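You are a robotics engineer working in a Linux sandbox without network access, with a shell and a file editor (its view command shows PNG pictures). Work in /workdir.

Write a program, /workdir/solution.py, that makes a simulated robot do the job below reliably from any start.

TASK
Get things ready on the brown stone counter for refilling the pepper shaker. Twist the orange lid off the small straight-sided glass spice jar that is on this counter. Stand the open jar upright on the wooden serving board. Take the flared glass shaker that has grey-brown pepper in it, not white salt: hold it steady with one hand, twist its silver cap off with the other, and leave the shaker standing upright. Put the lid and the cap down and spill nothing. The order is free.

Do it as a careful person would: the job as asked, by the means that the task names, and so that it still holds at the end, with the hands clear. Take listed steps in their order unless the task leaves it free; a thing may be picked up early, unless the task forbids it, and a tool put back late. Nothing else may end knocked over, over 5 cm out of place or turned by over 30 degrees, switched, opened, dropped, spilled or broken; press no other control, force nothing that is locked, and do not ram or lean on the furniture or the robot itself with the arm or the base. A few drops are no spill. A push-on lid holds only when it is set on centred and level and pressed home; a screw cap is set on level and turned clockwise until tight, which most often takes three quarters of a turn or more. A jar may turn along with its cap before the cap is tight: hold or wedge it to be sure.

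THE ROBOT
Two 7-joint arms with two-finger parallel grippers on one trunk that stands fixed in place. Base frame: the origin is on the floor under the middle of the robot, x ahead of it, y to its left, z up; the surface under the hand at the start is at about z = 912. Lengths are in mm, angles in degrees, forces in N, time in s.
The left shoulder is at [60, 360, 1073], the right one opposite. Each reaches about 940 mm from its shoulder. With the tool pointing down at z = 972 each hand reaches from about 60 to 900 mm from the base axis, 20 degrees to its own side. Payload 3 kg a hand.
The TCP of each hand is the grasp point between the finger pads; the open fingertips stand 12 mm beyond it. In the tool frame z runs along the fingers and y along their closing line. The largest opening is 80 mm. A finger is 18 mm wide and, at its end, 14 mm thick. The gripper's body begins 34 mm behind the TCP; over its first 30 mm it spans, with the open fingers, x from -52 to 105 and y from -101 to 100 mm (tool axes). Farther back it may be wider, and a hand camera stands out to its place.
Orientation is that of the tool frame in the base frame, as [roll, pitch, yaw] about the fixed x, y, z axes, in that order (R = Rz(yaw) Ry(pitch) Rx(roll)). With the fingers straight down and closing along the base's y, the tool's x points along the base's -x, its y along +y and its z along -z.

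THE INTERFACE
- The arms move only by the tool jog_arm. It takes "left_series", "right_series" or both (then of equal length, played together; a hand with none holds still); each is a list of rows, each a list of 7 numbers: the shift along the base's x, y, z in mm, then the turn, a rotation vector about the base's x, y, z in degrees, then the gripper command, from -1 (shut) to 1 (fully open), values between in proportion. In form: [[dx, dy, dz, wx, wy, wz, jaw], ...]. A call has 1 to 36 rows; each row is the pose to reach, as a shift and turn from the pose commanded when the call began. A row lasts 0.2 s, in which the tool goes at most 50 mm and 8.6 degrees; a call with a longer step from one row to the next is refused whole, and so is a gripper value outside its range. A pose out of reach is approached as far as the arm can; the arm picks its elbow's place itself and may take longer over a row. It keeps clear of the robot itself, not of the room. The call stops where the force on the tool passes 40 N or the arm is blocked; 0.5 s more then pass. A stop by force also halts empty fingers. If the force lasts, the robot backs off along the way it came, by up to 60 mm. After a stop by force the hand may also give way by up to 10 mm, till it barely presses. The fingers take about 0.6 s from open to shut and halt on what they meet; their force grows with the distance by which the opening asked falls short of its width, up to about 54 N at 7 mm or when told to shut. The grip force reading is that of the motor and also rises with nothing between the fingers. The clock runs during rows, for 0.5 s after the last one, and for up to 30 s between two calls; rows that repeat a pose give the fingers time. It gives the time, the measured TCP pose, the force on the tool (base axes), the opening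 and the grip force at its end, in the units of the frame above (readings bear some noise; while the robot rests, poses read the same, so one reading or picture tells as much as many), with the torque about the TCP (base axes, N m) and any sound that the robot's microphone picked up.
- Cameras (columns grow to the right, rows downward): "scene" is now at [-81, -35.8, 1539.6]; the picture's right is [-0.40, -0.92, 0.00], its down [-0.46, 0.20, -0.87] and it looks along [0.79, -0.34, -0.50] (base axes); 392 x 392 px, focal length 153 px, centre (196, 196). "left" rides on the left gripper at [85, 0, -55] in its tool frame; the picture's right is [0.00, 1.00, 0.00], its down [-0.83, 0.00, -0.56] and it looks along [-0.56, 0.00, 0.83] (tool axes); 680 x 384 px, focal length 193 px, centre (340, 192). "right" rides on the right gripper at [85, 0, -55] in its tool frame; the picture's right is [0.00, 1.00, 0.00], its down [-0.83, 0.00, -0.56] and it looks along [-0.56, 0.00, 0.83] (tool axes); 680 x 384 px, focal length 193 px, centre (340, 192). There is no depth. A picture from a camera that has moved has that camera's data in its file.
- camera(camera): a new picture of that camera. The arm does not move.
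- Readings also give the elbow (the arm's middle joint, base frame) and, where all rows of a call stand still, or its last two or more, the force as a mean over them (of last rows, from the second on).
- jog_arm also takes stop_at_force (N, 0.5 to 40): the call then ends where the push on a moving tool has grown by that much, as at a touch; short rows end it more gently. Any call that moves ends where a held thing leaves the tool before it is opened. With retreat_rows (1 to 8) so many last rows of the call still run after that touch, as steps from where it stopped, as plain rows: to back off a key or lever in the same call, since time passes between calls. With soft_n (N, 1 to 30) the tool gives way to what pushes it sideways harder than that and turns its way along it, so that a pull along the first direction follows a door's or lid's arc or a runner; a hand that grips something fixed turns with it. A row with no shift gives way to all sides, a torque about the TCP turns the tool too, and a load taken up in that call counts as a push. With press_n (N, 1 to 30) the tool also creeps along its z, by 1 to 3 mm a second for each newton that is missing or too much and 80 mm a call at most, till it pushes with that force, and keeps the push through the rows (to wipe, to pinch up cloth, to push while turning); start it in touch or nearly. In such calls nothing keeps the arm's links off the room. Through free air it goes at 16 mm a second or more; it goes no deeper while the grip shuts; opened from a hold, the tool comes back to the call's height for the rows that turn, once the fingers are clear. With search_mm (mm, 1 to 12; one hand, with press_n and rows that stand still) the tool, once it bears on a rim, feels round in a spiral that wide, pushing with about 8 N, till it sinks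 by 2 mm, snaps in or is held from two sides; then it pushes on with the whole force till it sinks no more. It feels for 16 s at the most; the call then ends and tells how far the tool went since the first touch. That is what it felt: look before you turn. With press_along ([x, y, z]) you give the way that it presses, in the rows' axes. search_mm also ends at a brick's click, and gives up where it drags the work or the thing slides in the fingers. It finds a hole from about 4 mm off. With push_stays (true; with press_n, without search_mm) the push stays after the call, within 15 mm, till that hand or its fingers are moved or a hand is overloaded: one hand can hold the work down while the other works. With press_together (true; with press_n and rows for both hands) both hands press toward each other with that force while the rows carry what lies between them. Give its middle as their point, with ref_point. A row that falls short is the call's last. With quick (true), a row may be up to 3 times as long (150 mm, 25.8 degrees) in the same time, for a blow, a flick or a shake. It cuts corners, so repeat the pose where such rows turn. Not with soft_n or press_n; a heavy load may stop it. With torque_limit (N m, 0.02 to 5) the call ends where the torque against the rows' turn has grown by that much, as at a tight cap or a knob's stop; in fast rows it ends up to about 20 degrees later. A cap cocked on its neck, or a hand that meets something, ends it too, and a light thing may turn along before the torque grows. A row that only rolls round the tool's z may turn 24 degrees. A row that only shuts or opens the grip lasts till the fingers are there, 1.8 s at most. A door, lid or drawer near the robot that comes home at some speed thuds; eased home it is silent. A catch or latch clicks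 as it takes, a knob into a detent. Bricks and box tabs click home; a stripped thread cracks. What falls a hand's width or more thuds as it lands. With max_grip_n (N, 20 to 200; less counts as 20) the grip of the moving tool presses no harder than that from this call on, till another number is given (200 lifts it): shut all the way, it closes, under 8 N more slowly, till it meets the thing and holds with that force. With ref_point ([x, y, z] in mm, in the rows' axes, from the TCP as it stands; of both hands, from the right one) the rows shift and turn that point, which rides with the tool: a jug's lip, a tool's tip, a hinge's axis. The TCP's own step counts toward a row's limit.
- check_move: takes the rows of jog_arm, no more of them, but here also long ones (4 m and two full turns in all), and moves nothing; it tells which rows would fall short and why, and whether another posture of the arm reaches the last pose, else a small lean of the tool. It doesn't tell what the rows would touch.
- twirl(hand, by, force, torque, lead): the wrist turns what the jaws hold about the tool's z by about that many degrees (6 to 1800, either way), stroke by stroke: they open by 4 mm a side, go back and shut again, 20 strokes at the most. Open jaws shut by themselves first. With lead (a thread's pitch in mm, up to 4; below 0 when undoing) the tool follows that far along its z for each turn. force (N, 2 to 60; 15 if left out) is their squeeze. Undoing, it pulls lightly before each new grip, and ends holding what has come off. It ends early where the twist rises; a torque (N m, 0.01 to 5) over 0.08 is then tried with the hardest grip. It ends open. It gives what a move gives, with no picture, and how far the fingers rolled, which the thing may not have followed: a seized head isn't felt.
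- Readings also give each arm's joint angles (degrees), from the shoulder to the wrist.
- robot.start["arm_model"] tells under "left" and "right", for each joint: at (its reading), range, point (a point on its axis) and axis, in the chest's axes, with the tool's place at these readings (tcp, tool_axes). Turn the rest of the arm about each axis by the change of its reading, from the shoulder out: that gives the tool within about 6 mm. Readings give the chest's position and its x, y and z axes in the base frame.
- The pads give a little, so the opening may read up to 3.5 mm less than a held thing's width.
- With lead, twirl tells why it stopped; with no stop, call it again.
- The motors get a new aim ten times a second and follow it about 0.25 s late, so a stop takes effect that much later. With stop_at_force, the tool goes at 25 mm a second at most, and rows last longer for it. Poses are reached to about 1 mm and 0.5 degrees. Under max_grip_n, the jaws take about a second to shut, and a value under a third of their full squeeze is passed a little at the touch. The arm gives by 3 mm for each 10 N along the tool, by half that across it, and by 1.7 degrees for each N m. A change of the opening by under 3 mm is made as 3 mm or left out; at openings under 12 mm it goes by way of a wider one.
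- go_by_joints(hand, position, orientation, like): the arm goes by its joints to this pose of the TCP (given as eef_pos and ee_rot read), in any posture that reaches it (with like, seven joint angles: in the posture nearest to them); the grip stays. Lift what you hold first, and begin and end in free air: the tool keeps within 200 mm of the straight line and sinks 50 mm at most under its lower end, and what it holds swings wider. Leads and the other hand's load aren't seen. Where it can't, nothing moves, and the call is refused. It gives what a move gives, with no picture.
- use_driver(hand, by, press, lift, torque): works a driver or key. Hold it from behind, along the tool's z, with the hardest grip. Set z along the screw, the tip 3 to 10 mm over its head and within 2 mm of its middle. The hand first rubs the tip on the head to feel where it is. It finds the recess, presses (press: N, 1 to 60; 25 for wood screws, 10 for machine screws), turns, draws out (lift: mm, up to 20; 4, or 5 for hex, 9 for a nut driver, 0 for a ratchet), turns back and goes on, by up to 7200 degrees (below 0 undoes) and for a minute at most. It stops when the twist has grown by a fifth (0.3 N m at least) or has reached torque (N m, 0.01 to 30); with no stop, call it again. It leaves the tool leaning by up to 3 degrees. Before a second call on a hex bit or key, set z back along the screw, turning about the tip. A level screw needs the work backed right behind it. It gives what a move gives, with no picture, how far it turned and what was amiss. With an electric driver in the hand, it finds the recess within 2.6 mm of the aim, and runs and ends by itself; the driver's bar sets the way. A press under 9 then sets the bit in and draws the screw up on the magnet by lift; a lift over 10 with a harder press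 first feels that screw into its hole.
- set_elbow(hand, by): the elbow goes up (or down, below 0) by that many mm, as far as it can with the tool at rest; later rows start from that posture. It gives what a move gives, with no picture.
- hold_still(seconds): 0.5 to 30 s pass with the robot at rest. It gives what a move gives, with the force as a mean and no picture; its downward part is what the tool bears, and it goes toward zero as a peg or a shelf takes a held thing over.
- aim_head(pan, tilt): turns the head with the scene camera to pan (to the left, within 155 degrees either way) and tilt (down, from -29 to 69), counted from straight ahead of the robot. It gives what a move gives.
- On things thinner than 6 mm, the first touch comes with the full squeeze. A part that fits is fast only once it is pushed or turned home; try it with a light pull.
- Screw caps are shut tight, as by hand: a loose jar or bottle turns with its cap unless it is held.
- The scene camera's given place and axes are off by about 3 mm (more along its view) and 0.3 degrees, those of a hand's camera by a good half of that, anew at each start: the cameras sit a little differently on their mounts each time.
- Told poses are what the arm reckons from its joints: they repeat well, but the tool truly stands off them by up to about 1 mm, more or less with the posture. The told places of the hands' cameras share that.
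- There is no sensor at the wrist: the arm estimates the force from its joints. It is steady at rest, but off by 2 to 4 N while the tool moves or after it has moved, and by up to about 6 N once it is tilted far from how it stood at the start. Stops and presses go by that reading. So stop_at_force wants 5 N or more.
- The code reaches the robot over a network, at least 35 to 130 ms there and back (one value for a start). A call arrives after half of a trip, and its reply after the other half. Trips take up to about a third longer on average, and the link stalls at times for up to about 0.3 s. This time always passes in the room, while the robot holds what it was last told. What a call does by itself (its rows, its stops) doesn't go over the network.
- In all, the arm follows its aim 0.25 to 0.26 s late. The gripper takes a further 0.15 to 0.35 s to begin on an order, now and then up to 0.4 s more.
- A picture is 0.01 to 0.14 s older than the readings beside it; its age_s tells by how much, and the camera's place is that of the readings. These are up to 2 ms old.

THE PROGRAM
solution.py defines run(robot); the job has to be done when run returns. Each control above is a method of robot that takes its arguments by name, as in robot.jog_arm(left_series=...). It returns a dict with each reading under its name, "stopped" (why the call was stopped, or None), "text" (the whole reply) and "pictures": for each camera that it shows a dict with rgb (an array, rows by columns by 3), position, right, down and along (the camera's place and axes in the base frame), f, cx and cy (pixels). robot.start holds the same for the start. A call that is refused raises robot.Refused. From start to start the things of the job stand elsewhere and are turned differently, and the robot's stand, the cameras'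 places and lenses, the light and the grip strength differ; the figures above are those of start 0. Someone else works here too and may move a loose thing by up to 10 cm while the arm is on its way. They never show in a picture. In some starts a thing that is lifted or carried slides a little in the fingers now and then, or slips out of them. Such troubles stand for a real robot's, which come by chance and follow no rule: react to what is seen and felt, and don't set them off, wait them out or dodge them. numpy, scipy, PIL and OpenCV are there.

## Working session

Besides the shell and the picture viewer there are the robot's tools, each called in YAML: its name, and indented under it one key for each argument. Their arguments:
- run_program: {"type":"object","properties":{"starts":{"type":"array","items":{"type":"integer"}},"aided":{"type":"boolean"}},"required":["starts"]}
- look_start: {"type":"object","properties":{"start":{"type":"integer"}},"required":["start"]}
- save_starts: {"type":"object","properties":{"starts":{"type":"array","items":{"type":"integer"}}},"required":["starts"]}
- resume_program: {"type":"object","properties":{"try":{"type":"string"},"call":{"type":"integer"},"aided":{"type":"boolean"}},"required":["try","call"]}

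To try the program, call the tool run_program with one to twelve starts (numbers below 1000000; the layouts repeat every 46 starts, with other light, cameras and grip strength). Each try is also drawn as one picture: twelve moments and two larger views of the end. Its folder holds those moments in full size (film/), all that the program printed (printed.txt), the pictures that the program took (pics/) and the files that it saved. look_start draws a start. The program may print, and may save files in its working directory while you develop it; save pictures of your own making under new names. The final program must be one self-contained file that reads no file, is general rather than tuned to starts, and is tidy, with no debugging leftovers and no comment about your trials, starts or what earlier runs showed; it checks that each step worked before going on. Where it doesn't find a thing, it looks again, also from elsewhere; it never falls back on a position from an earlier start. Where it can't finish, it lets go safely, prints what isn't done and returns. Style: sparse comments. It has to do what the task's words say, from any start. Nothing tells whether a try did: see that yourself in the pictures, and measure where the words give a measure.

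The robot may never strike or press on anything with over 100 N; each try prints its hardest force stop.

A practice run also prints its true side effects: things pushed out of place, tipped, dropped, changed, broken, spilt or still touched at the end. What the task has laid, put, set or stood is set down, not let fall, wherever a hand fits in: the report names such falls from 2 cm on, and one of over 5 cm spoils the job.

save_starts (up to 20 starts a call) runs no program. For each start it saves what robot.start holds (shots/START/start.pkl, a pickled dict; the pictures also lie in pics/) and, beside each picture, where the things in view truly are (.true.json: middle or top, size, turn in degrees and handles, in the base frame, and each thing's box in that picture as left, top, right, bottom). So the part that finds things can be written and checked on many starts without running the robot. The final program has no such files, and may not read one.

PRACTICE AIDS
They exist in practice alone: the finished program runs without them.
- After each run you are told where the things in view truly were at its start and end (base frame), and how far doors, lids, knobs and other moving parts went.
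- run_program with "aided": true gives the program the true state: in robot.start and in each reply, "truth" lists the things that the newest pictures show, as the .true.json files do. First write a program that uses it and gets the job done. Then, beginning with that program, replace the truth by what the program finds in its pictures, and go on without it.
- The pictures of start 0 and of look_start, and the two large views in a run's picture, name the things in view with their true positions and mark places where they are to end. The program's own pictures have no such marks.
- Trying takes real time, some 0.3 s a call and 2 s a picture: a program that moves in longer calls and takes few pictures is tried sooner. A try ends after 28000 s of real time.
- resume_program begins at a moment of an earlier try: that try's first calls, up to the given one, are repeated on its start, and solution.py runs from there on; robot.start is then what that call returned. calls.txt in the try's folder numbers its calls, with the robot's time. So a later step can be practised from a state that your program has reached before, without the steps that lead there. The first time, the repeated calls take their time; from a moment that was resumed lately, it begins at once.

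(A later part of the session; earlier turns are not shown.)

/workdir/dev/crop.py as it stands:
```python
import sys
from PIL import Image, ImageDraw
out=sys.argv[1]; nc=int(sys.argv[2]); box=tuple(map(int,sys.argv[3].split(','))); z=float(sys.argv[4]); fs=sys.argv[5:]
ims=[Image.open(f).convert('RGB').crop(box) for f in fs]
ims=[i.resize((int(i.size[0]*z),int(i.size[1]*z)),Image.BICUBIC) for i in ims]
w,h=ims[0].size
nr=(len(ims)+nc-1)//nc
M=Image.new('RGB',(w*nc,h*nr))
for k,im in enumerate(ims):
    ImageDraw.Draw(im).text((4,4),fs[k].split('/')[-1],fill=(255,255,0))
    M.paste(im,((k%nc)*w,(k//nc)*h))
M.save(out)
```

run_program:
  starts: [1,3,4,5,6,7]
  aided: true

```text
start 1: the program ran to its end; ended at 72 s after 77 calls; force stops 0; side effects: none; picture: runs/007_start1/film.png
truly, at the start (base frame, mm): spice jar middle [484.0, -335.0, 962.0], turned 28.0 degrees; wooden serving board middle [691.0, -232.0, 922.0], turned -89.0 degrees; pepper shaker middle [436.0, -209.0, 961.0], turned -150.0 degrees; pepper shaker cap middle [436.0, -209.0, 1007.0], turned -150.0 degrees; kettle whistle cap middle [700.0, 27.0, 1045.0], turned to -0.0 degrees (shut 0.0, open 70.0); stone counter spray trigger middle [481.0, -628.0, 1123.0], turned to -0.0 degrees (shut 0.0, open 24.0); lid middle [484.0, -335.0, 1006.0], turned 28.0 degrees; tealight middle [659.0, -188.0, 943.0], turned -20.0 degrees; glass tealight holder middle [659.0, -188.0, 945.0], turned -90.0 degrees; salt shaker cap middle [669.0, -314.0, 1027.0], turned -90.0 degrees; kettle lid middle [700.0, 150.0, 1062.0], turned -90.0 degrees; stone counter spray bottle middle [440.0, -633.0, 1034.0], turned -172.0 degrees; cream silicone spatula middle [812.0, -207.0, 1075.0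], turned -147.0 degrees; tealight middle [717.0, -157.0, 944.0], turned -90.0 degrees; black serving spoon middle [805.0, -258.0, 1098.0], turned -169.0 degrees; glass tealight holder middle [717.0, -157.0, 945.0], turned -90.0 degrees
truly, at the end (base frame, mm): spice jar middle [484.0, -320.0, 962.0], turned 28.0 degrees; wooden serving board middle [691.0, -232.0, 922.0], turned -89.0 degrees; pepper shaker middle [436.0, -209.0, 961.0], turned -150.0 degrees; pepper shaker cap middle [436.0, -209.0, 1007.0], turned -150.0 degrees; lid middle [484.0, -320.0, 1006.0], turned 28.0 degrees; kettle lid middle [700.0, 150.0, 1062.0], turned -90.0 degrees; salt shaker cap middle [669.0, -314.0, 1027.0], turned -90.0 degrees; stovetop kettle middle [700.0, 132.0, 1050.0], turned -90.0 degrees; kettle whistle cap middle [700.0, 27.0, 1045.0], turned to -0.0 degrees (shut 0.0, open 70.0); tealight middle [659.0, -188.0, 943.0], turned -20.0 degrees; salt shaker middle [669.0, -314.0, 981.0], turned -90.0 degrees; glass tealight holder middle [659.0, -188.0, 945.0], turned -90.0 degrees; black serving spoon middle [805.0, -258.0, 1098.0], turned -169.0 degrees; cream silicone spatula middle [812.0, -207.0, 1075.0], turned -147.0 degrees; tealight middle [717.0, -157.0, 944.0], turned -90.0 degrees; glass tealight holder middle [717.0, -157.0, 945.0], turned -90.0 degrees
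truly, parts that move: kettle whistle cap turns from 0 (shut) to 70 (open) degrees: -0 at the start, -0 to -0 on the way, -0 at the end; stone counter spray trigger turns from 0 (shut) to 24 (open) degrees: -0 at the start, -0 to -0 on the way, -0 at the end; top counter drawer slides from 0 (shut) to 420 (open) mm: 0 at the start, 0 to 0 on the way, 0 at the end
 -210.0, 1115.0], 1, -150.0), ('pepper shaker cap', [436.0, -210.0, 1160.0], 1, -150.0)]
REL pepper shaker [  0.  -0. -46.] 1 40.6
66 jog_arm {} t 59.5 L [429.9, 169.8, 1200.2] w80.1 g0.1 F[3.9, 2.3, 1.2] M[0.41, 0.03, -0.24] R [439.3, -200.0, 1160.1] w40.6 g50.7 F[-1.0, 0.8, -0.4] M[-0.18, -0.05, 0.06]  []
   truth [('pepper shaker', [440.0, -200.0, 1115.0], 1, -150.0), ('pepper shaker cap', [440.0, -201.0, 1160.0], 1, -150.0)]
REL pepper shaker [  1.   0. -45.] 1 40.6
68 jog_arm {} t 61.4 L [430.1, 170.1, 1200.1] w80.1 g0.0 F[3.7, 2.3, 1.2] M[0.45, 0.04, -0.21] R [438.8, -350.4, 1160.7] w40.6 g50.9 F[0.0, 2.2, -2.0] M[-0.21, 0.16, 0.04]  []
   truth [('pepper shaker', [439.0, -351.0, 1115.0], 1, -150.0), ('pepper shaker cap', [439.0, -352.0, 1160.0], 1, -150.0)]
REL pepper shaker [  0.  -1. -46.] 1 40.6
70 jog_arm {} t 63.3 L [429.9, 169.8, 1200.3] w80.1 g0.1 F[3.6, 2.5, 1.4] M[0.44, 0.07, -0.15] R [434.6, -208.9, 1159.7] w40.6 g50.6 F[-0.1, 0.1, -1.1] M[-0.04, -0.01, 0.14]  []
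   truth [('pepper shaker', [436.0, -209.0, 1114.0], 1, -150.0), ('pepper shaker cap', [436.0, -209.0, 1160.0], 1, -150.0)]
REL pepper shaker [  1.  -0. -46.] 1 40.6
72 jog_arm {} t 65.3 L [430.0, 169.9, 1200.2] w80.1 g0.2 F[4.0, 2.6, 1.3] M[0.37, 0.06, -0.15] R [435.9, -209.1, 1030.6] w40.6 g51.2 F[0.1, 0.9, -1.6] M[-0.17, -0.02, 0.13]  []
   truth [('pepper shaker', [436.0, -209.0, 985.0], 1, -150.0), ('pepper shaker cap', [436.0, -210.0, 1030.0], 1, -150.0)]
REL pepper shaker [  0.   0. -46.] 1 40.6
74 jog_arm {'stop_at_force': 6} t 68.3 L [430.1, 169.9, 1200.2] w80.1 g0.1 F[3.9, 2.3, 1.3] M[0.38, 0.07, -0.14] R [435.7, -209.0, 1007.3] w40.6 g50.3 F[0.5, 0.3, -0.2] M[-0.06, 0.03, 0.18] STOP stopped in row 11 (right hand): the force on the tool changed by as much as was asked; the commanded pose now lies on the row's line, as far along as the tool got ["stopped in row 11 (right hand): the force on the tool changed by as much as was asked; the commanded pose now lies on the row's line, as far along as the tool got"]
75 jog_arm {} t 69.9 L [430.0, 169.9, 1200.2] w80.1 g0.2 F[4.2, 2.3, 1.4] M[0.39, 0.07, -0.17] R [435.7, -209.0, 1007.3] w79.5 g0.1 F[0.5, 0.1, 0.8] M[-0.07, 0.05, 0.18]  []
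76 jog_arm {} t 71.7 L [430.2, 169.9, 1200.1] w80.1 g0.1 F[4.1, 2.3, 1.2] M[0.33, 0.09, -0.26] R [435.8, -209.0, 1229.6] w79.5 g0.0 F[0.3, -0.2, 0.3] M[0.03, -0.1, -0.03]  []
   truth [('pepper shaker', [436.0, -209.0, 961.0], 0, -150.0), ('pepper shaker cap', [436.0, -209.0, 1007.0], 0, -150.0)]

start 3: the program ran to its end; ended at 54 s after 51 calls; force stops 0; side effects: spice jar/cap on the floor; spice jar broken; spilled 37 ml or g; something was spilt; picture: runs/007_start3/film.png
truly, at the start (base frame, mm): spice jar middle [573.0, -162.0, 962.0], turned 7.0 degrees; wooden serving board middle [654.0, -365.0, 922.0], turned 126.0 degrees; pepper shaker middle [650.0, -617.0, 961.0], turned 16.0 degrees; stone counter spray trigger middle [581.0, -578.0, 1123.0], turned to -0.0 degrees (shut 0.0, open 24.0); stone counter spray bottle middle [540.0, -584.0, 1034.0], turned -172.0 degrees; lid middle [573.0, -162.0, 1006.0], turned 7.0 degrees; blue sponge middle [379.0, -697.0, 991.0]; pepper shaker cap middle [650.0, -617.0, 1007.0], turned 16.0 degrees; blue sponge middle [359.0, -708.0, 961.0]; salt shaker cap middle [625.0, -285.0, 1027.0], turned 125.0 degrees; clear plastic tub middle [355.0, -700.0, 962.0], turned -88.0 degrees; blue sponge middle [375.0, -694.0, 931.0]; salt shaker middle [625.0, -285.0, 981.0], turned 125.0 degrees; paper towel roll middle [448.0, -910.0, 1082.0], turned -90.0 degrees; tealight middle [675.0, -442.0, 944.0], turned 125.0 degrees; glass tealight holder middle [675.0, -442.0, 945.0], turned 125.0 degrees
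truly, at the end (base frame, mm): spice jar middle [8124.0, -12294.0, -59997.0], turned -150.0 degrees; wooden serving board middle [654.0, -365.0, 922.0], turned 126.0 degrees; pepper shaker middle [650.0, -617.0, 961.0], turned 16.0 degrees; stone counter spray trigger middle [581.0, -578.0, 1123.0], turned to -0.0 degrees (shut 0.0, open 24.0); stone counter spray bottle middle [540.0, -584.0, 1034.0], turned -172.0 degrees; pepper shaker cap middle [650.0, -617.0, 1007.0], turned 16.0 degrees; salt shaker cap middle [625.0, -288.0, 1027.0], turned 131.0 degrees; tealight middle [675.0, -442.0, 944.0], turned 125.0 degrees; glass tealight holder middle [675.0, -442.0, 945.0], turned 125.0 degrees; salt shaker middle [625.0, -288.0, 981.0], turned 131.0 degrees; blue sponge middle [379.0, -697.0, 991.0]; tealight middle [705.0, -383.0, 943.0], turned -165.0 degrees; glass tealight holder middle [705.0, -383.0, 945.0], turned 125.0 degrees; blue sponge middle [359.0, -708.0, 961.0]; clear plastic tub middle [355.0, -700.0, 962.0], turned -88.0 degrees; blue sponge middle [375.0, -694.0, 931.0]
truly, parts that move: stone counter spray trigger turns from 0 (shut) to 24 (open) degrees: -0 at the start, -0 to -0 on the way, -0 at the end; kettle whistle cap turns from 0 (shut) to 70 (open) degrees: -0 at the start, -0 to -0 on the way, -0 at the end; top counter drawer slides from 0 (shut) to 420 (open) mm: 0 at the start, 0 to 0 on the way, 0 at the end
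.0, -4.7] M[-0.47, -0.02, 0.27] R [540.6, -200.1, 1159.6] w38.2 g43.2 F[0.6, 1.7, -1.0] M[-0.22, 0.1, 0.2]  []
   truth [('spice jar', [540.0, -200.0, 1115.0], 0, 7.0), ('lid', [540.0, -200.0, 1159.0], 0, 7.0)]
REL spice jar [ -1.   0. -45.] 0 38.2
40 jog_arm {} t 40.0 L [429.9, 170.1, 1200.0] w80.0 g0.2 F[-3.1, -1.6, -2.2] M[-0.19, -0.03, 0.28] R [539.4, -350.1, 1159.6] w38.2 g43.3 F[0.7, 0.9, -1.1] M[0.02, 0.12, 0.29]  []
   truth [('spice jar', [540.0, -350.0, 1115.0], 0, 7.0), ('lid', [540.0, -350.0, 1160.0], 0, 7.0)]
REL spice jar [  1.   0. -45.] 0 38.2
42 jog_arm {} t 42.4 L [429.9, 169.9, 1200.0] w80.0 g0.0 F[-3.9, -1.2, -2.1] M[-0.15, 0.01, 0.37] R [572.9, -161.8, 1160.2] w38.2 g43.0 F[0.2, -0.2, -0.7] M[-0.03, -0.15, 0.25]  []
   truth [('spice jar', [573.0, -162.0, 1115.0], 0, 7.0), ('lid', [573.0, -162.0, 1160.0], 0, 7.0)]
REL spice jar [  0.  -0. -45.] 0 38.2
44 jog_arm {} t 44.5 L [429.7, 170.1, 1200.1] w80.0 g0.1 F[-3.5, 0.9, -2.7] M[-0.17, 0.0, 0.3] R [572.7, -161.6, 1030.1] w38.2 g43.1 F[1.3, 1.0, -0.3] M[-0.01, 0.04, 0.2]  []
   truth [('spice jar', [573.0, -162.0, 984.0], 0, 7.0), ('lid', [573.0, -162.0, 1029.0], 0, 7.0)]
REL spice jar [  0.  -0. -46.] 0 38.2
46 jog_arm {'stop_at_force': 6} t 47.6 L [430.0, 170.1, 1199.9] w80.0 g0.0 F[-4.8, 0.4, -2.1] M[-0.16, -0.01, 0.53] R [573.0, -162.1, 1007.3] w38.2 g42.8 F[2.0, 1.0, -0.2] M[-0.02, 0.0, 0.24] STOP stopped in row 12 (right hand): the force on the tool changed by as much as was asked; the commanded pose now lies on the row's line, as far along as the tool got ["stopped in row 12 (right hand): the force on the tool changed by as much as was asked; the commanded pose now lies on the row's line, as far along as the tool got"]
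47 jog_arm {} t 49.3 L [430.0, 170.0, 1200.0] w80.0 g0.1 F[-4.9, 0.4, -2.1] M[-0.14, 0.01, 0.54] R [573.0, -162.1, 1007.0] w80.0 g0.0 F[2.3, 1.2, -1.2] M[0.0, 0.07, 0.23]  []
48 jog_arm {} t 51.1 L [430.1, 170.0, 1199.9] w80.0 g0.0 F[-4.6, 0.7, -3.0] M[-0.19, -0.04, 0.51] R [573.5, -162.1, 1229.7] w80.0 g0.1 F[1.4, -0.6, -2.8] M[0.14, 0.15, 0.05]  []
   truth [('spice jar', [573.0, -181.0, 1185.0], 2, 7.0), ('lid', [573.0, -183.0, 1229.0], 2, 7.0)]
50 jog_arm {} t 53.7 L [430.2, 170.2, 1199.9] w80.0 g0.1 F[-3.0, -1.2, -1.9] M[-0.14, -0.06, 0.32] R [520.1, -479.7, 1230.2] w80.0 g0.0 F[0.7, 1.4, 1.2] M[-0.14, 0.19, 0.23]  ['heard: crash, thud, thud']
   truth [('pepper shaker', [650.0, -617.0, 961.0], 0, 16.0), ('pepper shaker cap', [650.0, -617.0, 1007.0], 0, 16.0)]

start 4: the program ran to its end; ended at 77 s after 77 calls; force stops 6, the hardest at 63 N; side effects: none; picture: runs/007_start4/film.png
truly, at the start (base frame, mm): spice jar middle [509.0, -175.0, 962.0], turned -77.0 degrees; wooden serving board middle [730.0, -220.0, 922.0], turned -88.0 degrees; pepper shaker middle [445.0, -299.0, 961.0], turned 165.0 degrees; lid middle [509.0, -175.0, 1006.0], turned -77.0 degrees; pepper shaker cap middle [445.0, -299.0, 1007.0], turned 165.0 degrees; stone counter spray trigger middle [581.0, -578.0, 1123.0], turned to -0.0 degrees (shut 0.0, open 24.0); stone counter spray bottle middle [540.0, -583.0, 1034.0], turned -172.0 degrees; kettle whistle cap middle [800.0, 77.0, 1045.0], turned to -0.0 degrees (shut 0.0, open 70.0); tealight middle [698.0, -176.0, 943.0], turned -20.0 degrees; glass tealight holder middle [698.0, -176.0, 945.0], turned -90.0 degrees; blue sponge middle [379.0, -697.0, 991.0]; tealight middle [756.0, -145.0,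 944.0], turned -90.0 degrees; glass tealight holder middle [756.0, -145.0, 945.0], turned -90.0 degrees; salt shaker cap middle [708.0, -302.0, 1027.0], turned -90.0 degrees; kettle lid middle [800.0, 200.0, 1062.0], turned -90.0 degrees; blue sponge middle [359.0, -708.0, 961.0]
truly, at the end (base frame, mm): spice jar middle [438.0, -300.0, 1064.0], turned -74.0 degrees; wooden serving board middle [730.0, -220.0, 922.0], turned -88.0 degrees; pepper shaker middle [445.0, -299.0, 961.0], turned 165.0 degrees; lid middle [438.0, -300.0, 1109.0], turned -74.0 degrees; pepper shaker cap middle [445.0, -299.0, 1007.0], turned 165.0 degrees; stone counter spray trigger middle [581.0, -578.0, 1123.0], turned to -0.0 degrees (shut 0.0, open 24.0); salt shaker cap middle [708.0, -302.0, 1027.0], turned -90.0 degrees; stone counter spray bottle middle [540.0, -583.0, 1034.0], turned -172.0 degrees; salt shaker middle [708.0, -302.0, 981.0], turned -90.0 degrees; kettle lid middle [800.0, 200.0, 1062.0], turned -90.0 degrees; tealight middle [698.0, -176.0, 943.0], turned -20.0 degrees; glass tealight holder middle [698.0, -176.0, 945.0], turned -90.0 degrees; black serving spoon middle [844.0, -246.0, 1098.0], turned -169.0 degrees; kettle whistle cap middle [800.0, 77.0, 1045.0], turned to -0.0 degrees (shut 0.0, open 70.0); stovetop kettle middle [800.0, 182.0, 1050.0], turned -90.0 degrees; cream silicone spatula middle [851.0, -195.0, 1075.0], turned -147.0 degrees
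truly, parts that move: stone counter spray trigger turns from 0 (shut) to 24 (open) degrees: -0 at the start, -0 to -0 on the way, -0 at the end; kettle whistle cap turns from 0 (shut) to 70 (open) degrees: -0 at the start, -0 to -0 on the way, -0 at the end; top counter drawer slides from 0 (shut) to 420 (open) mm: 0 at the start, 0 to 0 on the way, 0 at the end
4] R [539.2, -350.9, 1158.5] w41.3 g44.8 F[-0.6, 0.2, -1.1] M[0.02, -0.02, 0.05]  ['stops so far: 5, the hardest at 63 N']
   truth [('pepper shaker', [445.0, -299.0, 961.0], 0, 165.0), ('pepper shaker cap', [445.0, -299.0, 1007.0], 0, 165.0)]
REL pepper shaker [ -94.   52. -198.] 0 41.3
70 jog_arm {} t 70.8 L [430.2, 170.1, 1200.0] w80.0 g0.1 F[-1.3, 0.2, 0.1] M[0.07, -0.26, 0.06] R [443.9, -300.0, 1158.6] w41.3 g45.3 F[0.0, 0.9, -0.5] M[-0.04, -0.04, 0.1]  ['stops so far: 5, the hardest at 63 N']
   truth [('pepper shaker', [445.0, -299.0, 961.0], 0, 165.0), ('pepper shaker cap', [445.0, -299.0, 1007.0], 0, 165.0)]
REL pepper shaker [   1.    1. -198.] 0 41.3
72 jog_arm {} t 72.7 L [430.0, 170.1, 1200.0] w80.0 g0.1 F[-1.0, -0.7, -0.6] M[0.05, -0.44, -0.06] R [446.6, -299.7, 1083.8] w41.3 g45.6 F[-0.7, 0.0, 2.7] M[0.11, -0.27, 0.1] STOP stopped in row 6 (right hand): the force on the tool passed its limit at 45 N (the readings are from after the stop); the commanded pose is now the measured one ['stops so far: 6, the hardest at 63 N', 'stopped in row 6 (right hand): the force on the tool passed its limit at 45 N (the readings are from after the stop); the commanded pose is now the measured one']
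   truth [('pepper shaker', [445.0, -299.0, 961.0], 0, 165.0), ('pepper shaker cap', [445.0, -299.0, 1007.0], 0, 165.0)]
REL pepper shaker [  -2.    1. -123.] 0 41.3
74 jog_arm {'stop_at_force': 6} t 74.1 L [430.0, 170.1, 1200.0] w80.0 g0.1 F[-0.8, -0.3, -0.5] M[0.04, -0.45, -0.05] R [446.2, -299.7, 1083.8] w41.3 g45.3 F[0.2, 0.5, 1.8] M[0.03, -0.2, 0.17] STOP stopped in row 3 (right hand): the force on the tool changed by as much as was asked; the commanded pose now lies on the row's line, as far along as the tool got ['stops so far: 6, the hardest at 63 N', "stopped in row 3 (right hand): the force on the tool changed by as much as was asked; the commanded pose now lies on the row's line, as far along as the tool got"]
75 jog_arm {} t 75.7 L [430.0, 170.1, 1200.0] w80.0 g0.1 F[-0.5, -0.1, -0.4] M[0.0, -0.4, -0.09] R [446.3, -299.7, 1083.7] w80.0 g0.0 F[-0.8, 0.3, 0.9] M[0.03, -0.12, 0.15]  ['stops so far: 6, the hardest at 63 N']
76 jog_arm {} t 77.2 L [430.2, 170.0, 1200.0] w80.0 g0.0 F[-1.0, -0.1, 0.1] M[-0.01, -0.35, 0.01] R [444.5, -299.5, 1229.2] w80.0 g0.0 F[0.1, -1.5, -0.7] M[0.17, -0.04, 0.04]  ['stops so far: 6, the hardest at 63 N']
   truth [('pepper shaker', [445.0, -299.0, 961.0], 0, 165.0), ('pepper shaker cap', [445.0, -299.0, 1007.0], 0, 165.0)]

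start 5: the program ran to its end; ended at 73 s after 77 calls; force stops 0; side effects: none; picture: runs/007_start5/film.png
truly, at the start (base frame, mm): spice jar middle [474.0, -225.0, 962.0], turned -30.0 degrees; wooden serving board middle [723.0, -288.0, 922.0], turned -87.0 degrees; pepper shaker middle [478.0, -320.0, 961.0], turned 161.0 degrees; pepper shaker cap middle [478.0, -320.0, 1007.0], turned 161.0 degrees; kettle whistle cap middle [800.0, 77.0, 1045.0], turned to -0.0 degrees (shut 0.0, open 70.0); lid middle [474.0, -225.0, 1006.0], turned -30.0 degrees; stone counter spray bottle middle [540.0, -583.0, 1034.0], turned -172.0 degrees; kettle lid middle [800.0, 200.0, 1062.0], turned -90.0 degrees; stovetop kettle middle [800.0, 182.0, 1050.0], turned -90.0 degrees; tealight middle [690.0, -245.0, 943.0], turned -19.0 degrees; glass tealight holder middle [690.0, -245.0, 945.0], turned -89.0 degrees; tealight middle [748.0, -213.0, 944.0], turned -89.0 degrees; glass tealight holder middle [748.0, -213.0, 945.0], turned -89.0 degrees; blue sponge middle [379.0, -697.0, 991.0]; salt shaker cap middle [702.0, -370.0, 1027.0], turned -89.0 degrees; blue sponge middle [359.0, -708.0, 961.0]
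truly, at the end (base frame, mm): spice jar middle [474.0, -225.0, 962.0], turned -30.0 degrees; wooden serving board middle [723.0, -288.0, 922.0], turned -87.0 degrees; pepper shaker middle [478.0, -320.0, 961.0], turned 161.0 degrees; pepper shaker cap middle [478.0, -320.0, 1007.0], turned 161.0 degrees; lid middle [474.0, -225.0, 1006.0], turned -30.0 degrees; stone counter spray trigger middle [581.0, -578.0, 1123.0], turned to -0.0 degrees (shut 0.0, open 24.0); salt shaker cap middle [702.0, -370.0, 1027.0], turned -89.0 degrees; stone counter spray bottle middle [540.0, -583.0, 1034.0], turned -172.0 degrees; salt shaker middle [702.0, -370.0, 981.0], turned -89.0 degrees; tealight middle [690.0, -245.0, 943.0], turned -19.0 degrees; glass tealight holder middle [690.0, -245.0, 945.0], turned -89.0 degrees; kettle lid middle [800.0, 200.0, 1062.0], turned -90.0 degrees; tealight middle [748.0, -213.0, 944.0], turned -89.0 degrees; glass tealight holder middle [748.0, -213.0, 945.0], turned -89.0 degrees; kettle whistle cap middle [800.0, 77.0, 1045.0], turned to -0.0 degrees (shut 0.0, open 70.0); stovetop kettle middle [800.0, 182.0, 1050.0], turned -90.0 degrees
truly, parts that move: kettle whistle cap turns from 0 (shut) to 70 (open) degrees: -0 at the start, -0 to -0 on the way, -0 at the end; stone counter spray trigger turns from 0 (shut) to 24 (open) degrees: -0 at the start, -0 to -0 on the way, -0 at the end; top counter drawer slides from 0 (shut) to 420 (open) mm: 0 at the start, 0 to 0 on the way, 0 at the end
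21.0, 1115.0], 0, 161.0), ('pepper shaker cap', [478.0, -320.0, 1160.0], 0, 161.0)]
REL pepper shaker [  0.  -1. -45.] 0 40.8
66 jog_arm {} t 60.9 L [430.1, 169.8, 1200.3] w80.0 g0.0 F[-1.4, -1.7, 0.9] M[-0.25, 0.02, 0.28] R [540.1, -199.6, 1159.7] w40.8 g50.9 F[-2.0, -0.8, -2.8] M[0.01, -0.17, -0.02]  []
   truth [('pepper shaker', [540.0, -200.0, 1114.0], 0, 161.0), ('pepper shaker cap', [540.0, -199.0, 1160.0], 0, 161.0)]
REL pepper shaker [ -0.  -0. -46.] 0 40.8
68 jog_arm {} t 62.9 L [430.2, 170.0, 1200.3] w80.0 g0.1 F[-1.1, -1.8, 1.4] M[-0.25, 0.18, 0.28] R [539.2, -350.0, 1160.0] w40.8 g50.7 F[-1.1, 1.4, -2.6] M[-0.17, -0.07, -0.02]  []
   truth [('pepper shaker', [539.0, -350.0, 1115.0], 0, 161.0), ('pepper shaker cap', [539.0, -350.0, 1160.0], 0, 161.0)]
REL pepper shaker [ -0.   0. -45.] 0 40.8
70 jog_arm {} t 64.3 L [430.6, 169.9, 1200.1] w80.0 g0.0 F[-0.9, -1.4, 0.4] M[-0.42, 0.15, 0.19] R [478.5, -319.3, 1159.5] w40.8 g50.8 F[0.3, -1.0, -3.1] M[0.19, 0.17, 0.15]  []
   truth [('pepper shaker', [478.0, -320.0, 1115.0], 0, 161.0), ('pepper shaker cap', [478.0, -319.0, 1160.0], 0, 161.0)]
REL pepper shaker [ -0.  -1. -44.] 0 40.8
72 jog_arm {} t 66.2 L [430.0, 169.9, 1200.3] w80.0 g0.2 F[-1.1, -1.3, 0.3] M[-0.45, 0.16, 0.18] R [477.6, -319.2, 1030.1] w40.8 g50.8 F[0.0, 0.3, -1.2] M[0.01, 0.17, -0.1]  []
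   truth [('pepper shaker', [478.0, -319.0, 985.0], 0, 161.0), ('pepper shaker cap', [478.0, -319.0, 1030.0], 0, 161.0)]
REL pepper shaker [  0.   0. -45.] 0 40.8
74 jog_arm {'stop_at_force': 6} t 69.2 L [430.3, 169.9, 1200.2] w80.0 g0.1 F[-1.0, -1.3, 0.5] M[-0.42, 0.13, 0.2] R [478.1, -319.5, 1006.9] w40.8 g51.0 F[-0.2, -0.1, -1.8] M[-0.11, 0.15, 0.26] STOP stopped in row 11 (right hand): the force on the tool changed by as much as was asked; the commanded pose now lies on the row's line, as far along as the tool got ["stopped in row 11 (right hand): the force on the tool changed by as much as was asked; the commanded pose now lies on the row's line, as far along as the tool got"]
75 jog_arm {} t 71.1 L [430.3, 169.9, 1200.2] w80.0 g0.1 F[-1.1, -1.3, 0.5] M[-0.42, 0.14, 0.2] R [478.1, -319.5, 1006.9] w79.8 g0.0 F[-0.3, 0.2, -1.4] M[-0.13, 0.17, 0.25]  []
76 jog_arm {} t 72.9 L [430.4, 169.8, 1200.2] w80.0 g0.0 F[0.1, -1.4, -0.3] M[-0.33, 0.17, 0.21] R [477.4, -320.4, 1229.8] w79.8 g0.1 F[0.4, 0.1, -1.4] M[0.0, 0.22, -0.09]  []
   truth [('pepper shaker', [478.0, -320.0, 961.0], 0, 161.0), ('pepper shaker cap', [478.0, -320.0, 1007.0], 0, 161.0)]

start 6: the program ran to its end; ended at 69 s after 77 calls; force stops 0; side effects: none; picture: runs/007_start6/film.png
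truly, at the start (base frame, mm): spice jar middle [441.0, -150.0, 962.0], turned -164.0 degrees; wooden serving board middle [678.0, -220.0, 922.0], turned -88.0 degrees; pepper shaker middle [455.0, -266.0, 961.0], turned 154.0 degrees; lid middle [441.0, -150.0, 1006.0], turned -164.0 degrees; kettle whistle cap middle [750.0, 77.0, 1045.0], turned to -0.0 degrees (shut 0.0, open 70.0); steel whisk middle [836.0, -167.0, 1069.0], turned -155.0 degrees; cream silicone spatula middle [799.0, -195.0, 1075.0], turned -147.0 degrees; black serving spoon middle [792.0, -246.0, 1098.0], turned -169.0 degrees; pepper shaker cap middle [455.0, -266.0, 1007.0], turned 154.0 degrees; tealight middle [646.0, -176.0, 943.0], turned -20.0 degrees; glass tealight holder middle [646.0, -176.0, 945.0], turned -90.0 degrees; dark brown spatula middle [818.0, -174.0, 1074.0], turned -99.0 degrees; salt shaker cap middle [656.0, -302.0, 1027.0], turned -90.0 degrees; tealight middle [704.0, -145.0, 944.0], turned -90.0 degrees; glass tealight holder middle [704.0, -145.0, 945.0], turned -90.0 degrees; kettle lid middle [750.0, 200.0, 1062.0], turned -90.0 degrees
truly, at the end (base frame, mm): spice jar middle [441.0, -169.0, 962.0], turned -164.0 degrees; wooden serving board middle [678.0, -220.0, 922.0], turned -88.0 degrees; pepper shaker middle [455.0, -266.0, 961.0], turned 154.0 degrees; pepper shaker cap middle [455.0, -266.0, 1007.0], turned 154.0 degrees; lid middle [441.0, -169.0, 1006.0], turned -164.0 degrees; salt shaker cap middle [656.0, -302.0, 1027.0], turned -90.0 degrees; salt shaker middle [656.0, -302.0, 981.0], turned -90.0 degrees; stone counter spray trigger middle [531.0, -578.0, 1123.0], turned to -0.0 degrees (shut 0.0, open 24.0); black serving spoon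 middle [792.0, -246.0, 1098.0], turned -169.0 degrees; kettle lid middle [750.0, 200.0, 1062.0], turned -90.0 degrees; tealight middle [646.0, -176.0, 943.0], turned -20.0 degrees; glass tealight holder middle [646.0, -176.0, 945.0], turned -90.0 degrees; kettle whistle cap middle [750.0, 77.0, 1045.0], turned to -0.0 degrees (shut 0.0, open 70.0); cream silicone spatula middle [799.0, -195.0, 1075.0], turned -147.0 degrees; stovetop kettle middle [750.0, 182.0, 1050.0], turned -90.0 degrees; stone counter spray bottle middle [490.0, -583.0, 1034.0], turned -172.0 degrees
truly, parts that move: kettle whistle cap turns from 0 (shut) to 70 (open) degrees: -0 at the start, -0 to -0 on the way, -0 at the end; stone counter spray trigger turns from 0 (shut) to 24 (open) degrees: -0 at the start, -0 to -0 on the way, -0 at the end; top counter drawer slides from 0 (shut) to 420 (open) mm: 0 at the start, 0 to 0 on the way, 0 at the end
-266.0, 1114.0], 0, 154.0), ('pepper shaker cap', [455.0, -266.0, 1159.0], 0, 154.0)]
REL pepper shaker [  1.   1. -46.] 0 40.3
66 jog_arm {} t 58.0 L [429.9, 170.1, 1200.2] w80.0 g0.1 F[-0.1, 1.9, 0.6] M[-0.23, -0.27, -0.27] R [489.8, -200.2, 1159.9] w40.3 g44.9 F[0.7, -1.3, -0.8] M[0.16, -0.31, 0.04]  []
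   truth [('pepper shaker', [490.0, -199.0, 1114.0], 0, 154.0), ('pepper shaker cap', [490.0, -200.0, 1159.0], 0, 154.0)]
REL pepper shaker [  0.   1. -46.] 0 40.3
68 jog_arm {} t 59.8 L [430.0, 170.3, 1200.2] w80.0 g0.0 F[0.0, 1.9, 0.7] M[-0.25, -0.27, -0.3] R [488.5, -350.6, 1159.5] w40.3 g45.3 F[0.3, 0.1, -2.1] M[0.09, -0.09, -0.05]  []
   truth [('pepper shaker', [489.0, -350.0, 1114.0], 0, 154.0), ('pepper shaker cap', [489.0, -350.0, 1159.0], 0, 154.0)]
REL pepper shaker [  0.   1. -46.] 0 40.3
70 jog_arm {} t 61.2 L [430.1, 170.1, 1200.2] w80.0 g0.0 F[0.0, 1.7, 0.5] M[-0.14, -0.16, -0.27] R [453.9, -266.2, 1159.5] w40.3 g44.8 F[0.2, -0.9, -2.2] M[0.1, -0.29, 0.01]  []
   truth [('pepper shaker', [455.0, -266.0, 1114.0], 0, 154.0), ('pepper shaker cap', [455.0, -266.0, 1159.0], 0, 154.0)]
REL pepper shaker [  1.   0. -46.] 0 40.3
72 jog_arm {} t 63.0 L [429.9, 170.2, 1200.3] w80.0 g0.1 F[-0.3, 1.7, 0.8] M[-0.07, -0.13, -0.23] R [454.4, -266.3, 1030.3] w40.3 g45.6 F[1.0, -0.9, -0.7] M[0.09, 0.0, 0.24]  []
   truth [('pepper shaker', [455.0, -266.0, 985.0], 0, 154.0), ('pepper shaker cap', [455.0, -266.0, 1030.0], 0, 154.0)]
REL pepper shaker [  1.   0. -45.] 0 40.3
74 jog_arm {'stop_at_force': 6} t 66.0 L [430.0, 170.2, 1200.2] w80.0 g0.0 F[-0.2, 1.7, 0.6] M[-0.07, -0.11, -0.21] R [455.1, -266.4, 1007.3] w40.3 g45.9 F[1.4, -1.0, 1.2] M[0.1, -0.01, 0.55] STOP stopped in row 12 (right hand): the force on the tool changed by as much as was asked; the commanded pose now lies on the row's line, as far along as the tool got ["stopped in row 12 (right hand): the force on the tool changed by as much as was asked; the commanded pose now lies on the row's line, as far along as the tool got"]
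75 jog_arm {} t 67.5 L [430.0, 170.2, 1200.2] w80.0 g0.0 F[-0.1, 1.7, 0.7] M[-0.06, -0.12, -0.21] R [454.2, -266.2, 1007.1] w80.0 g0.0 F[1.4, -0.9, 1.1] M[0.17, 0.05, 0.49]  []
76 jog_arm {} t 69.2 L [430.1, 170.1, 1200.2] w80.0 g0.1 F[0.0, 1.9, 0.2] M[-0.1, -0.36, -0.18] R [453.9, -265.9, 1230.2] w80.0 g0.0 F[0.4, -1.5, -1.0] M[0.13, -0.02, -0.22]  []
   truth [('pepper shaker', [455.0, -266.0, 961.0], 0, 154.0), ('pepper shaker cap', [455.0, -266.0, 1007.0], 0, 154.0)]

start 7: the program ran to its end; ended at 54 s after 51 calls; force stops 0; side effects: none; picture: runs/007_start7/film.png
truly, at the start (base frame, mm): spice jar middle [546.0, -184.0, 962.0], turned 6.0 degrees; wooden serving board middle [692.0, -220.0, 922.0], turned -89.0 degrees; pepper shaker middle [449.0, -478.0, 961.0], turned 111.0 degrees; stone counter spray trigger middle [531.0, -578.0, 1123.0], turned to -0.0 degrees (shut 0.0, open 24.0); pepper shaker cap middle [449.0, -478.0, 1007.0], turned 111.0 degrees; stone counter spray bottle middle [490.0, -583.0, 1034.0], turned -172.0 degrees; lid middle [546.0, -184.0, 1006.0], turned 6.0 degrees; kettle whistle cap middle [750.0, 77.0, 1045.0], turned to -0.0 degrees (shut 0.0, open 70.0); blue sponge middle [329.0, -697.0, 991.0]; steel whisk middle [850.0, -167.0, 1069.0], turned -155.0 degrees; cream silicone spatula middle [813.0, -195.0, 1075.0], turned -147.0 degrees; black serving spoon middle [806.0, -246.0, 1098.0], turned -169.0 degrees; kettle lid middle [750.0, 200.0, 1062.0], turned -90.0 degrees; tealight middle [660.0, -176.0, 943.0], turned -20.0 degrees; glass tealight holder middle [660.0, -176.0, 945.0], turned -90.0 degrees; dark brown spatula middle [832.0, -174.0, 1074.0], turned -99.0 degrees
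truly, at the end (base frame, mm): spice jar middle [546.0, -185.0, 962.0], turned 6.0 degrees; wooden serving board middle [692.0, -220.0, 922.0], turned -89.0 degrees; pepper shaker middle [449.0, -478.0, 961.0], turned 111.0 degrees; stone counter spray trigger middle [531.0, -578.0, 1123.0], turned to -0.0 degrees (shut 0.0, open 24.0); pepper shaker cap middle [449.0, -478.0, 1007.0], turned 111.0 degrees; stone counter spray bottle middle [490.0, -583.0, 1034.0], turned -172.0 degrees; blue sponge middle [329.0, -697.0, 991.0]; salt shaker cap middle [670.0, -302.0, 1027.0], turned -90.0 degrees; kettle lid middle [750.0, 200.0, 1062.0], turned -90.0 degrees; kettle whistle cap middle [750.0, 77.0, 1045.0], turned to -0.0 degrees (shut 0.0, open 70.0); stovetop kettle middle [750.0, 182.0, 1050.0], turned -90.0 degrees; lid middle [546.0, -185.0, 1006.0], turned 6.0 degrees; blue sponge middle [309.0, -708.0, 961.0]; salt shaker middle [670.0, -302.0, 981.0], turned -90.0 degrees; clear plastic tub middle [305.0, -700.0, 962.0], turned -88.0 degrees; blue sponge middle [325.0, -694.0, 931.0]
truly, parts that move: stone counter spray trigger turns from 0 (shut) to 24 (open) degrees: -0 at the start, -0 to -0 on the way, -0 at the end; kettle whistle cap turns from 0 (shut) to 70 (open) degrees: -0 at the start, -0 to -0 on the way, -0 at the end; top counter drawer slides from 0 (shut) to 420 (open) mm: 0 at the start, 0 to 0 on the way, 0 at the end
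80.0 g0.0 F[-2.7, 2.2, -2.0] M[-0.22, -0.01, 0.39] R [490.0, -200.0, 1160.2] w38.0 g45.8 F[-0.4, -0.5, -1.5] M[0.04, -0.03, 0.12]  []
   truth [('spice jar', [490.0, -200.0, 1115.0], 0, 6.0), ('lid', [490.0, -200.0, 1160.0], 0, 6.0)]
REL spice jar [  0.   0. -45.] 0 38.0
40 jog_arm {} t 39.0 L [430.1, 170.2, 1200.0] w80.0 g0.0 F[-2.8, 1.6, -1.9] M[-0.17, 0.03, 0.43] R [490.6, -349.6, 1160.4] w38.0 g45.7 F[-0.5, -0.3, -2.6] M[0.02, 0.0, 0.03]  []
   truth [('spice jar', [490.0, -350.0, 1115.0], 0, 6.0), ('lid', [490.0, -350.0, 1160.0], 0, 6.0)]
REL spice jar [ -1.  -0. -45.] 0 38.0
42 jog_arm {} t 42.1 L [430.1, 170.2, 1200.0] w80.0 g0.1 F[-2.7, 1.8, -1.4] M[-0.16, -0.03, 0.45] R [546.2, -184.8, 1159.8] w38.0 g46.1 F[-1.0, -1.6, -2.6] M[0.11, -0.02, 0.01]  []
   truth [('spice jar', [546.0, -185.0, 1114.0], 0, 6.0), ('lid', [546.0, -185.0, 1159.0], 0, 6.0)]
REL spice jar [ -0.  -0. -46.] 0 38.0
44 jog_arm {} t 44.0 L [429.9, 170.3, 1200.1] w80.0 g0.1 F[-2.7, 2.9, -1.7] M[-0.21, 0.0, 0.53] R [545.6, -183.9, 1030.6] w38.0 g45.9 F[-0.5, -1.6, -0.5] M[0.14, -0.14, 0.0]  []
   truth [('spice jar', [546.0, -184.0, 985.0], 0, 6.0), ('lid', [546.0, -184.0, 1030.0], 0, 6.0)]
REL spice jar [  0.  -0. -46.] 0 38.0
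46 jog_arm {'stop_at_force': 6} t 47.0 L [430.1, 170.2, 1200.0] w80.0 g0.0 F[-2.6, 2.7, -2.0] M[-0.22, 0.0, 0.54] R [546.4, -184.3, 1007.3] w38.0 g45.9 F[0.7, -1.7, -0.7] M[0.13, -0.01, 0.07] STOP stopped in row 12 (right hand): the force on the tool changed by as much as was asked; the commanded pose now lies on the row's line, as far along as the tool got ["stopped in row 12 (right hand): the force on the tool changed by as much as was asked; the commanded pose now lies on the row's line, as far along as the tool got"]
47 jog_arm {} t 48.6 L [430.1, 170.2, 1200.0] w80.0 g0.2 F[-2.5, 2.7, -1.9] M[-0.2, -0.01, 0.54] R [546.5, -184.4, 1007.6] w79.8 g0.1 F[0.7, -1.2, 0.0] M[0.14, 0.02, 0.11]  []
48 jog_arm {} t 50.5 L [430.2, 170.2, 1200.0] w80.0 g0.2 F[-2.4, 2.8, -1.4] M[-0.14, 0.01, 0.5] R [545.9, -184.1, 1230.5] w79.8 g0.0 F[-1.2, -1.2, -0.9] M[0.1, -0.13, -0.03]  []
   truth [('spice jar', [546.0, -185.0, 962.0], 0, 6.0), ('lid', [546.0, -185.0, 1006.0], 0, 6.0)]
50 jog_arm {} t 53.5 L [430.1, 170.2, 1200.0] w80.0 g0.0 F[-1.0, 2.2, -1.2] M[-0.16, -0.01, 0.33] R [448.7, -477.6, 1230.0] w79.8 g0.2 F[1.8, 0.1, -0.3] M[-0.09, 0.17, 0.0]  []
   truth [('pepper shaker', [449.0, -478.0, 961.0], 0, 111.0), ('pepper shaker cap', [449.0, -478.0, 1007.0], 0, 111.0)]
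```

```bash
cd /workdir; for s in 1 3 4 6; do echo "== $s"; grep -E '^(2[6-9]|3[0-2]|4[4-9]|5[0-9]) |REL spice' runs/007_start$s/printed.txt | sed -E "s/jog_arm //; s/L \[[^]]*\] (w[0-9.]*) g[0-9.]* F\[[^]]*\] M\[[^]]*\]//; s/M\[[^]]*\]//" | cut -c1-130 | grep -vE '^(26|27|5[0-9]) ' | tr '\n' '|' | sed 's/REL spice jar//g' ; echo; done; ls runs/007_start3/pics/*.png | tail -4;ls runs/007_start4/pics/*.png | sed -n '25,29p'; ls runs/007_start3
```

```text
== 1
28 {} t 25.4  R [484.5, -335.2, 1045.2] w80.1 g0.0 F[-0.3, -0.6, 1.1]   []|29 {} t 26.6  R [484.2, -334.8, 1007.3] w80.1 g0.0 F[-0.2, -0.3, 1.0]   []|31 {} t 29.1  R [484.2, -334.7, 1007.3] w37.8 g51.2 F[0.0, 0.0, 0.7]   []|32 {} t 30.1  R [484.0, -334.9, 1036.9] w37.8 g50.4 F[-0.2, 0.3, -1.7]   []| [  0.  -1. -45.] 0 37.8| [ -1.  -1. -45.] 0 37.8| [  0.  -1. -45.] 0 37.8| [ -0.   0. -45.] 0 37.8| [ -0.  -1. -45.] 0 37.8| [ -0.  -1. -46.] 0 37.8|44 {} t 40.0  R [484.2, -335.1, 1029.4] w37.8 g50.7 F[-0.6, 1.1, 0.3]   []| [ -0.  -1. -45.] 0 37.8|46 {'stop_at_force': 6} t 42.9  R [484.7, -335.1, 1007.0] w37.8 g50.4 F[-0.1, 1.1, 1.1]  STOP stopped in row 11 (right hand): the |47 {} t 44.5  R [484.7, -335.1, 1006.9] w79.8 g0.0 F[0.1, 0.9, 0.7]   []|48 {} t 46.3  R [483.2, -335.1, 1230.3] w79.8 g0.1 F[0.3, -0.4, 0.3]   []|
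== 3
28 {} t 29.4  R [573.1, -162.0, 1045.1] w80.0 g0.0 F[1.1, 0.3, 2.6]   []|29 {} t 30.6  R [572.8, -162.0, 1007.1] w80.0 g0.2 F[1.2, -0.8, 0.9]   []|31 {} t 32.8  R [573.0, -162.3, 1007.1] w38.4 g43.2 F[0.7, -1.2, 0.9]   []|32 {} t 33.9  R [573.5, -162.4, 1037.3] w38.4 g42.9 F[0.7, -1.1, -3.0]   []| [ -0.   0. -45.] 0 38.4| [  0.   0. -45.] 0 38.2| [ -0.   0. -45.] 0 38.2| [ -1.   0. -45.] 0 38.2| [  1.   0. -45.] 0 38.2| [  0.  -0. -45.] 0 38.2|44 {} t 44.5  R [572.7, -161.6, 1030.1] w38.2 g43.1 F[1.3, 1.0, -0.3]   []| [  0.  -0. -46.] 0 38.2|46 {'stop_at_force': 6} t 47.6  R [573.0, -162.1, 1007.3] w38.2 g42.8 F[2.0, 1.0, -0.2]  STOP stopped in row 12 (right hand): the |47 {} t 49.3  R [573.0, -162.1, 1007.0] w80.0 g0.0 F[2.3, 1.2, -1.2]   []|48 {} t 51.1  R [573.5, -162.1, 1229.7] w80.0 g0.1 F[1.4, -0.6, -2.8]   []|
== 4
28 {} t 29.4  R [509.1, -175.2, 1044.4] w80.0 g0.0 F[0.0, 0.2, 0.4]   []|29 {} t 30.6  R [509.2, -175.4, 1007.2] w80.0 g0.1 F[0.8, 0.6, 1.5]   []|31 {} t 32.9  R [509.2, -175.4, 1007.1] w37.8 g44.8 F[0.9, 0.9, 1.3]   []|32 {} t 33.9  R [508.8, -175.3, 1036.5] w37.8 g45.1 F[1.6, 0.1, -2.0]   []| [  0.   0. -44.] 1 37.8| [  0.   0. -45.] 1 37.8| [ -0.   0. -45.] 1 37.8| [  0.   1. -46.] 1 37.8| [  0.  -1. -45.] 1 37.8| [  0.   1. -45.] 1 37.8|44 {} t 44.4  R [509.0, -175.6, 1029.4] w37.7 g45.4 F[0.4, 1.7, -1.3]   []| [  0.   1. -44.] 1 37.7|46 {'stop_at_force': 6} t 47.4  R [509.4, -175.6, 1007.0] w37.7 g44.7 F[1.2, 1.1, 0.7]  STOP stopped in row 11 (right hand): the f|47 {} t 49.1  R [509.4, -175.5, 1006.7] w79.6 g0.1 F[1.0, 1.3, 0.2]   []|48 {} t 50.9  R [508.2, -175.1, 1229.9] w79.6 g0.0 F[1.1, 0.6, -1.7]   []|
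== 6
28 {} t 25.7  R [440.6, -150.1, 1045.1] w80.0 g0.1 F[-0.5, 0.6, -0.7]   []|29 {} t 26.8  R [441.3, -150.0, 1007.4] w80.0 g0.1 F[-0.2, -1.0, 1.4]   []|31 {} t 29.1  R [441.2, -150.2, 1007.5] w38.2 g47.9 F[-0.2, -1.2, 1.4]   []|32 {} t 30.1  R [440.9, -150.3, 1037.8] w38.2 g47.8 F[0.8, -0.8, -2.0]   []| [ -1.   0. -46.] 0 38.2| [ -1.  -0. -46.] 0 38.2| [ -0.   0. -45.] 0 38.2| [  0.   0. -46.] 0 38.2| [ -0.   0. -46.] 0 38.2| [  0.   0. -45.] 0 38.2|44 {} t 39.7  R [441.3, -149.9, 1030.2] w38.2 g47.1 F[1.0, 0.1, -1.5]   []| [ -0.   1. -45.] 0 38.2|46 {'stop_at_force': 6} t 42.5  R [441.8, -149.8, 1007.3] w38.2 g47.7 F[0.5, -1.0, 0.4]  STOP stopped in row 11 (right hand): the |47 {} t 44.2  R [440.9, -149.9, 1007.2] w79.7 g0.1 F[1.0, -0.5, 0.4]   []|48 {} t 46.0  R [440.3, -150.4, 1229.8] w79.7 g0.1 F[1.0, 0.3, 0.2]   []|
runs/007_start3/pics/050_right.png
runs/007_start3/pics/052_right.png
runs/007_start3/pics/057_right.png
runs/007_start3/pics/060_right.png
runs/007_start4/pics/057_right.png
runs/007_start4/pics/060_right.png
runs/007_start4/pics/062_right.png
runs/007_start4/pics/064_right.png
runs/007_start4/pics/068_right.png
calls.txt
film
film.png
log.pkl
pics
printed.txt
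solution.py
```

```bash
cd /workdir; python3 dev/crop.py dev/m1.png 3 200,130,480,350 2.2 runs/007_start3/pics/034_right.png runs/007_start3/pics/052_right.png runs/007_start3/pics/057_right.png runs/007_start4/pics/{051,052}_right.png runs/007_start4/pics/057_right.png runs/007_start5/pics/057_right.png 2>/dev/null || { ls runs/007_start3/pics/*.png | xargs -n1 basename | tr '\n' ' '; python3 dev/crop.py dev/m1.png 3 200,130,480,350 2.2 $(ls runs/007_start3/pics/*right.png | sed -n '15,16p;22,23p') $(ls runs/007_start4/pics/*right.png | sed -n '22,23p'); }
```

```text
000_left.png 000_right.png 000_scene.png 004_right.png 006_right.png 008_right.png 010_right.png 013_right.png 015_right.png 017_right.png 020_right.png 022_right.png 024_right.png 027_right.png 029_right.png 031_right.png 035_right.png 038_right.png 040_right.png 043_right.png 045_right.png 047_right.png 050_right.png 052_right.png 057_right.png 060_right.png 
```

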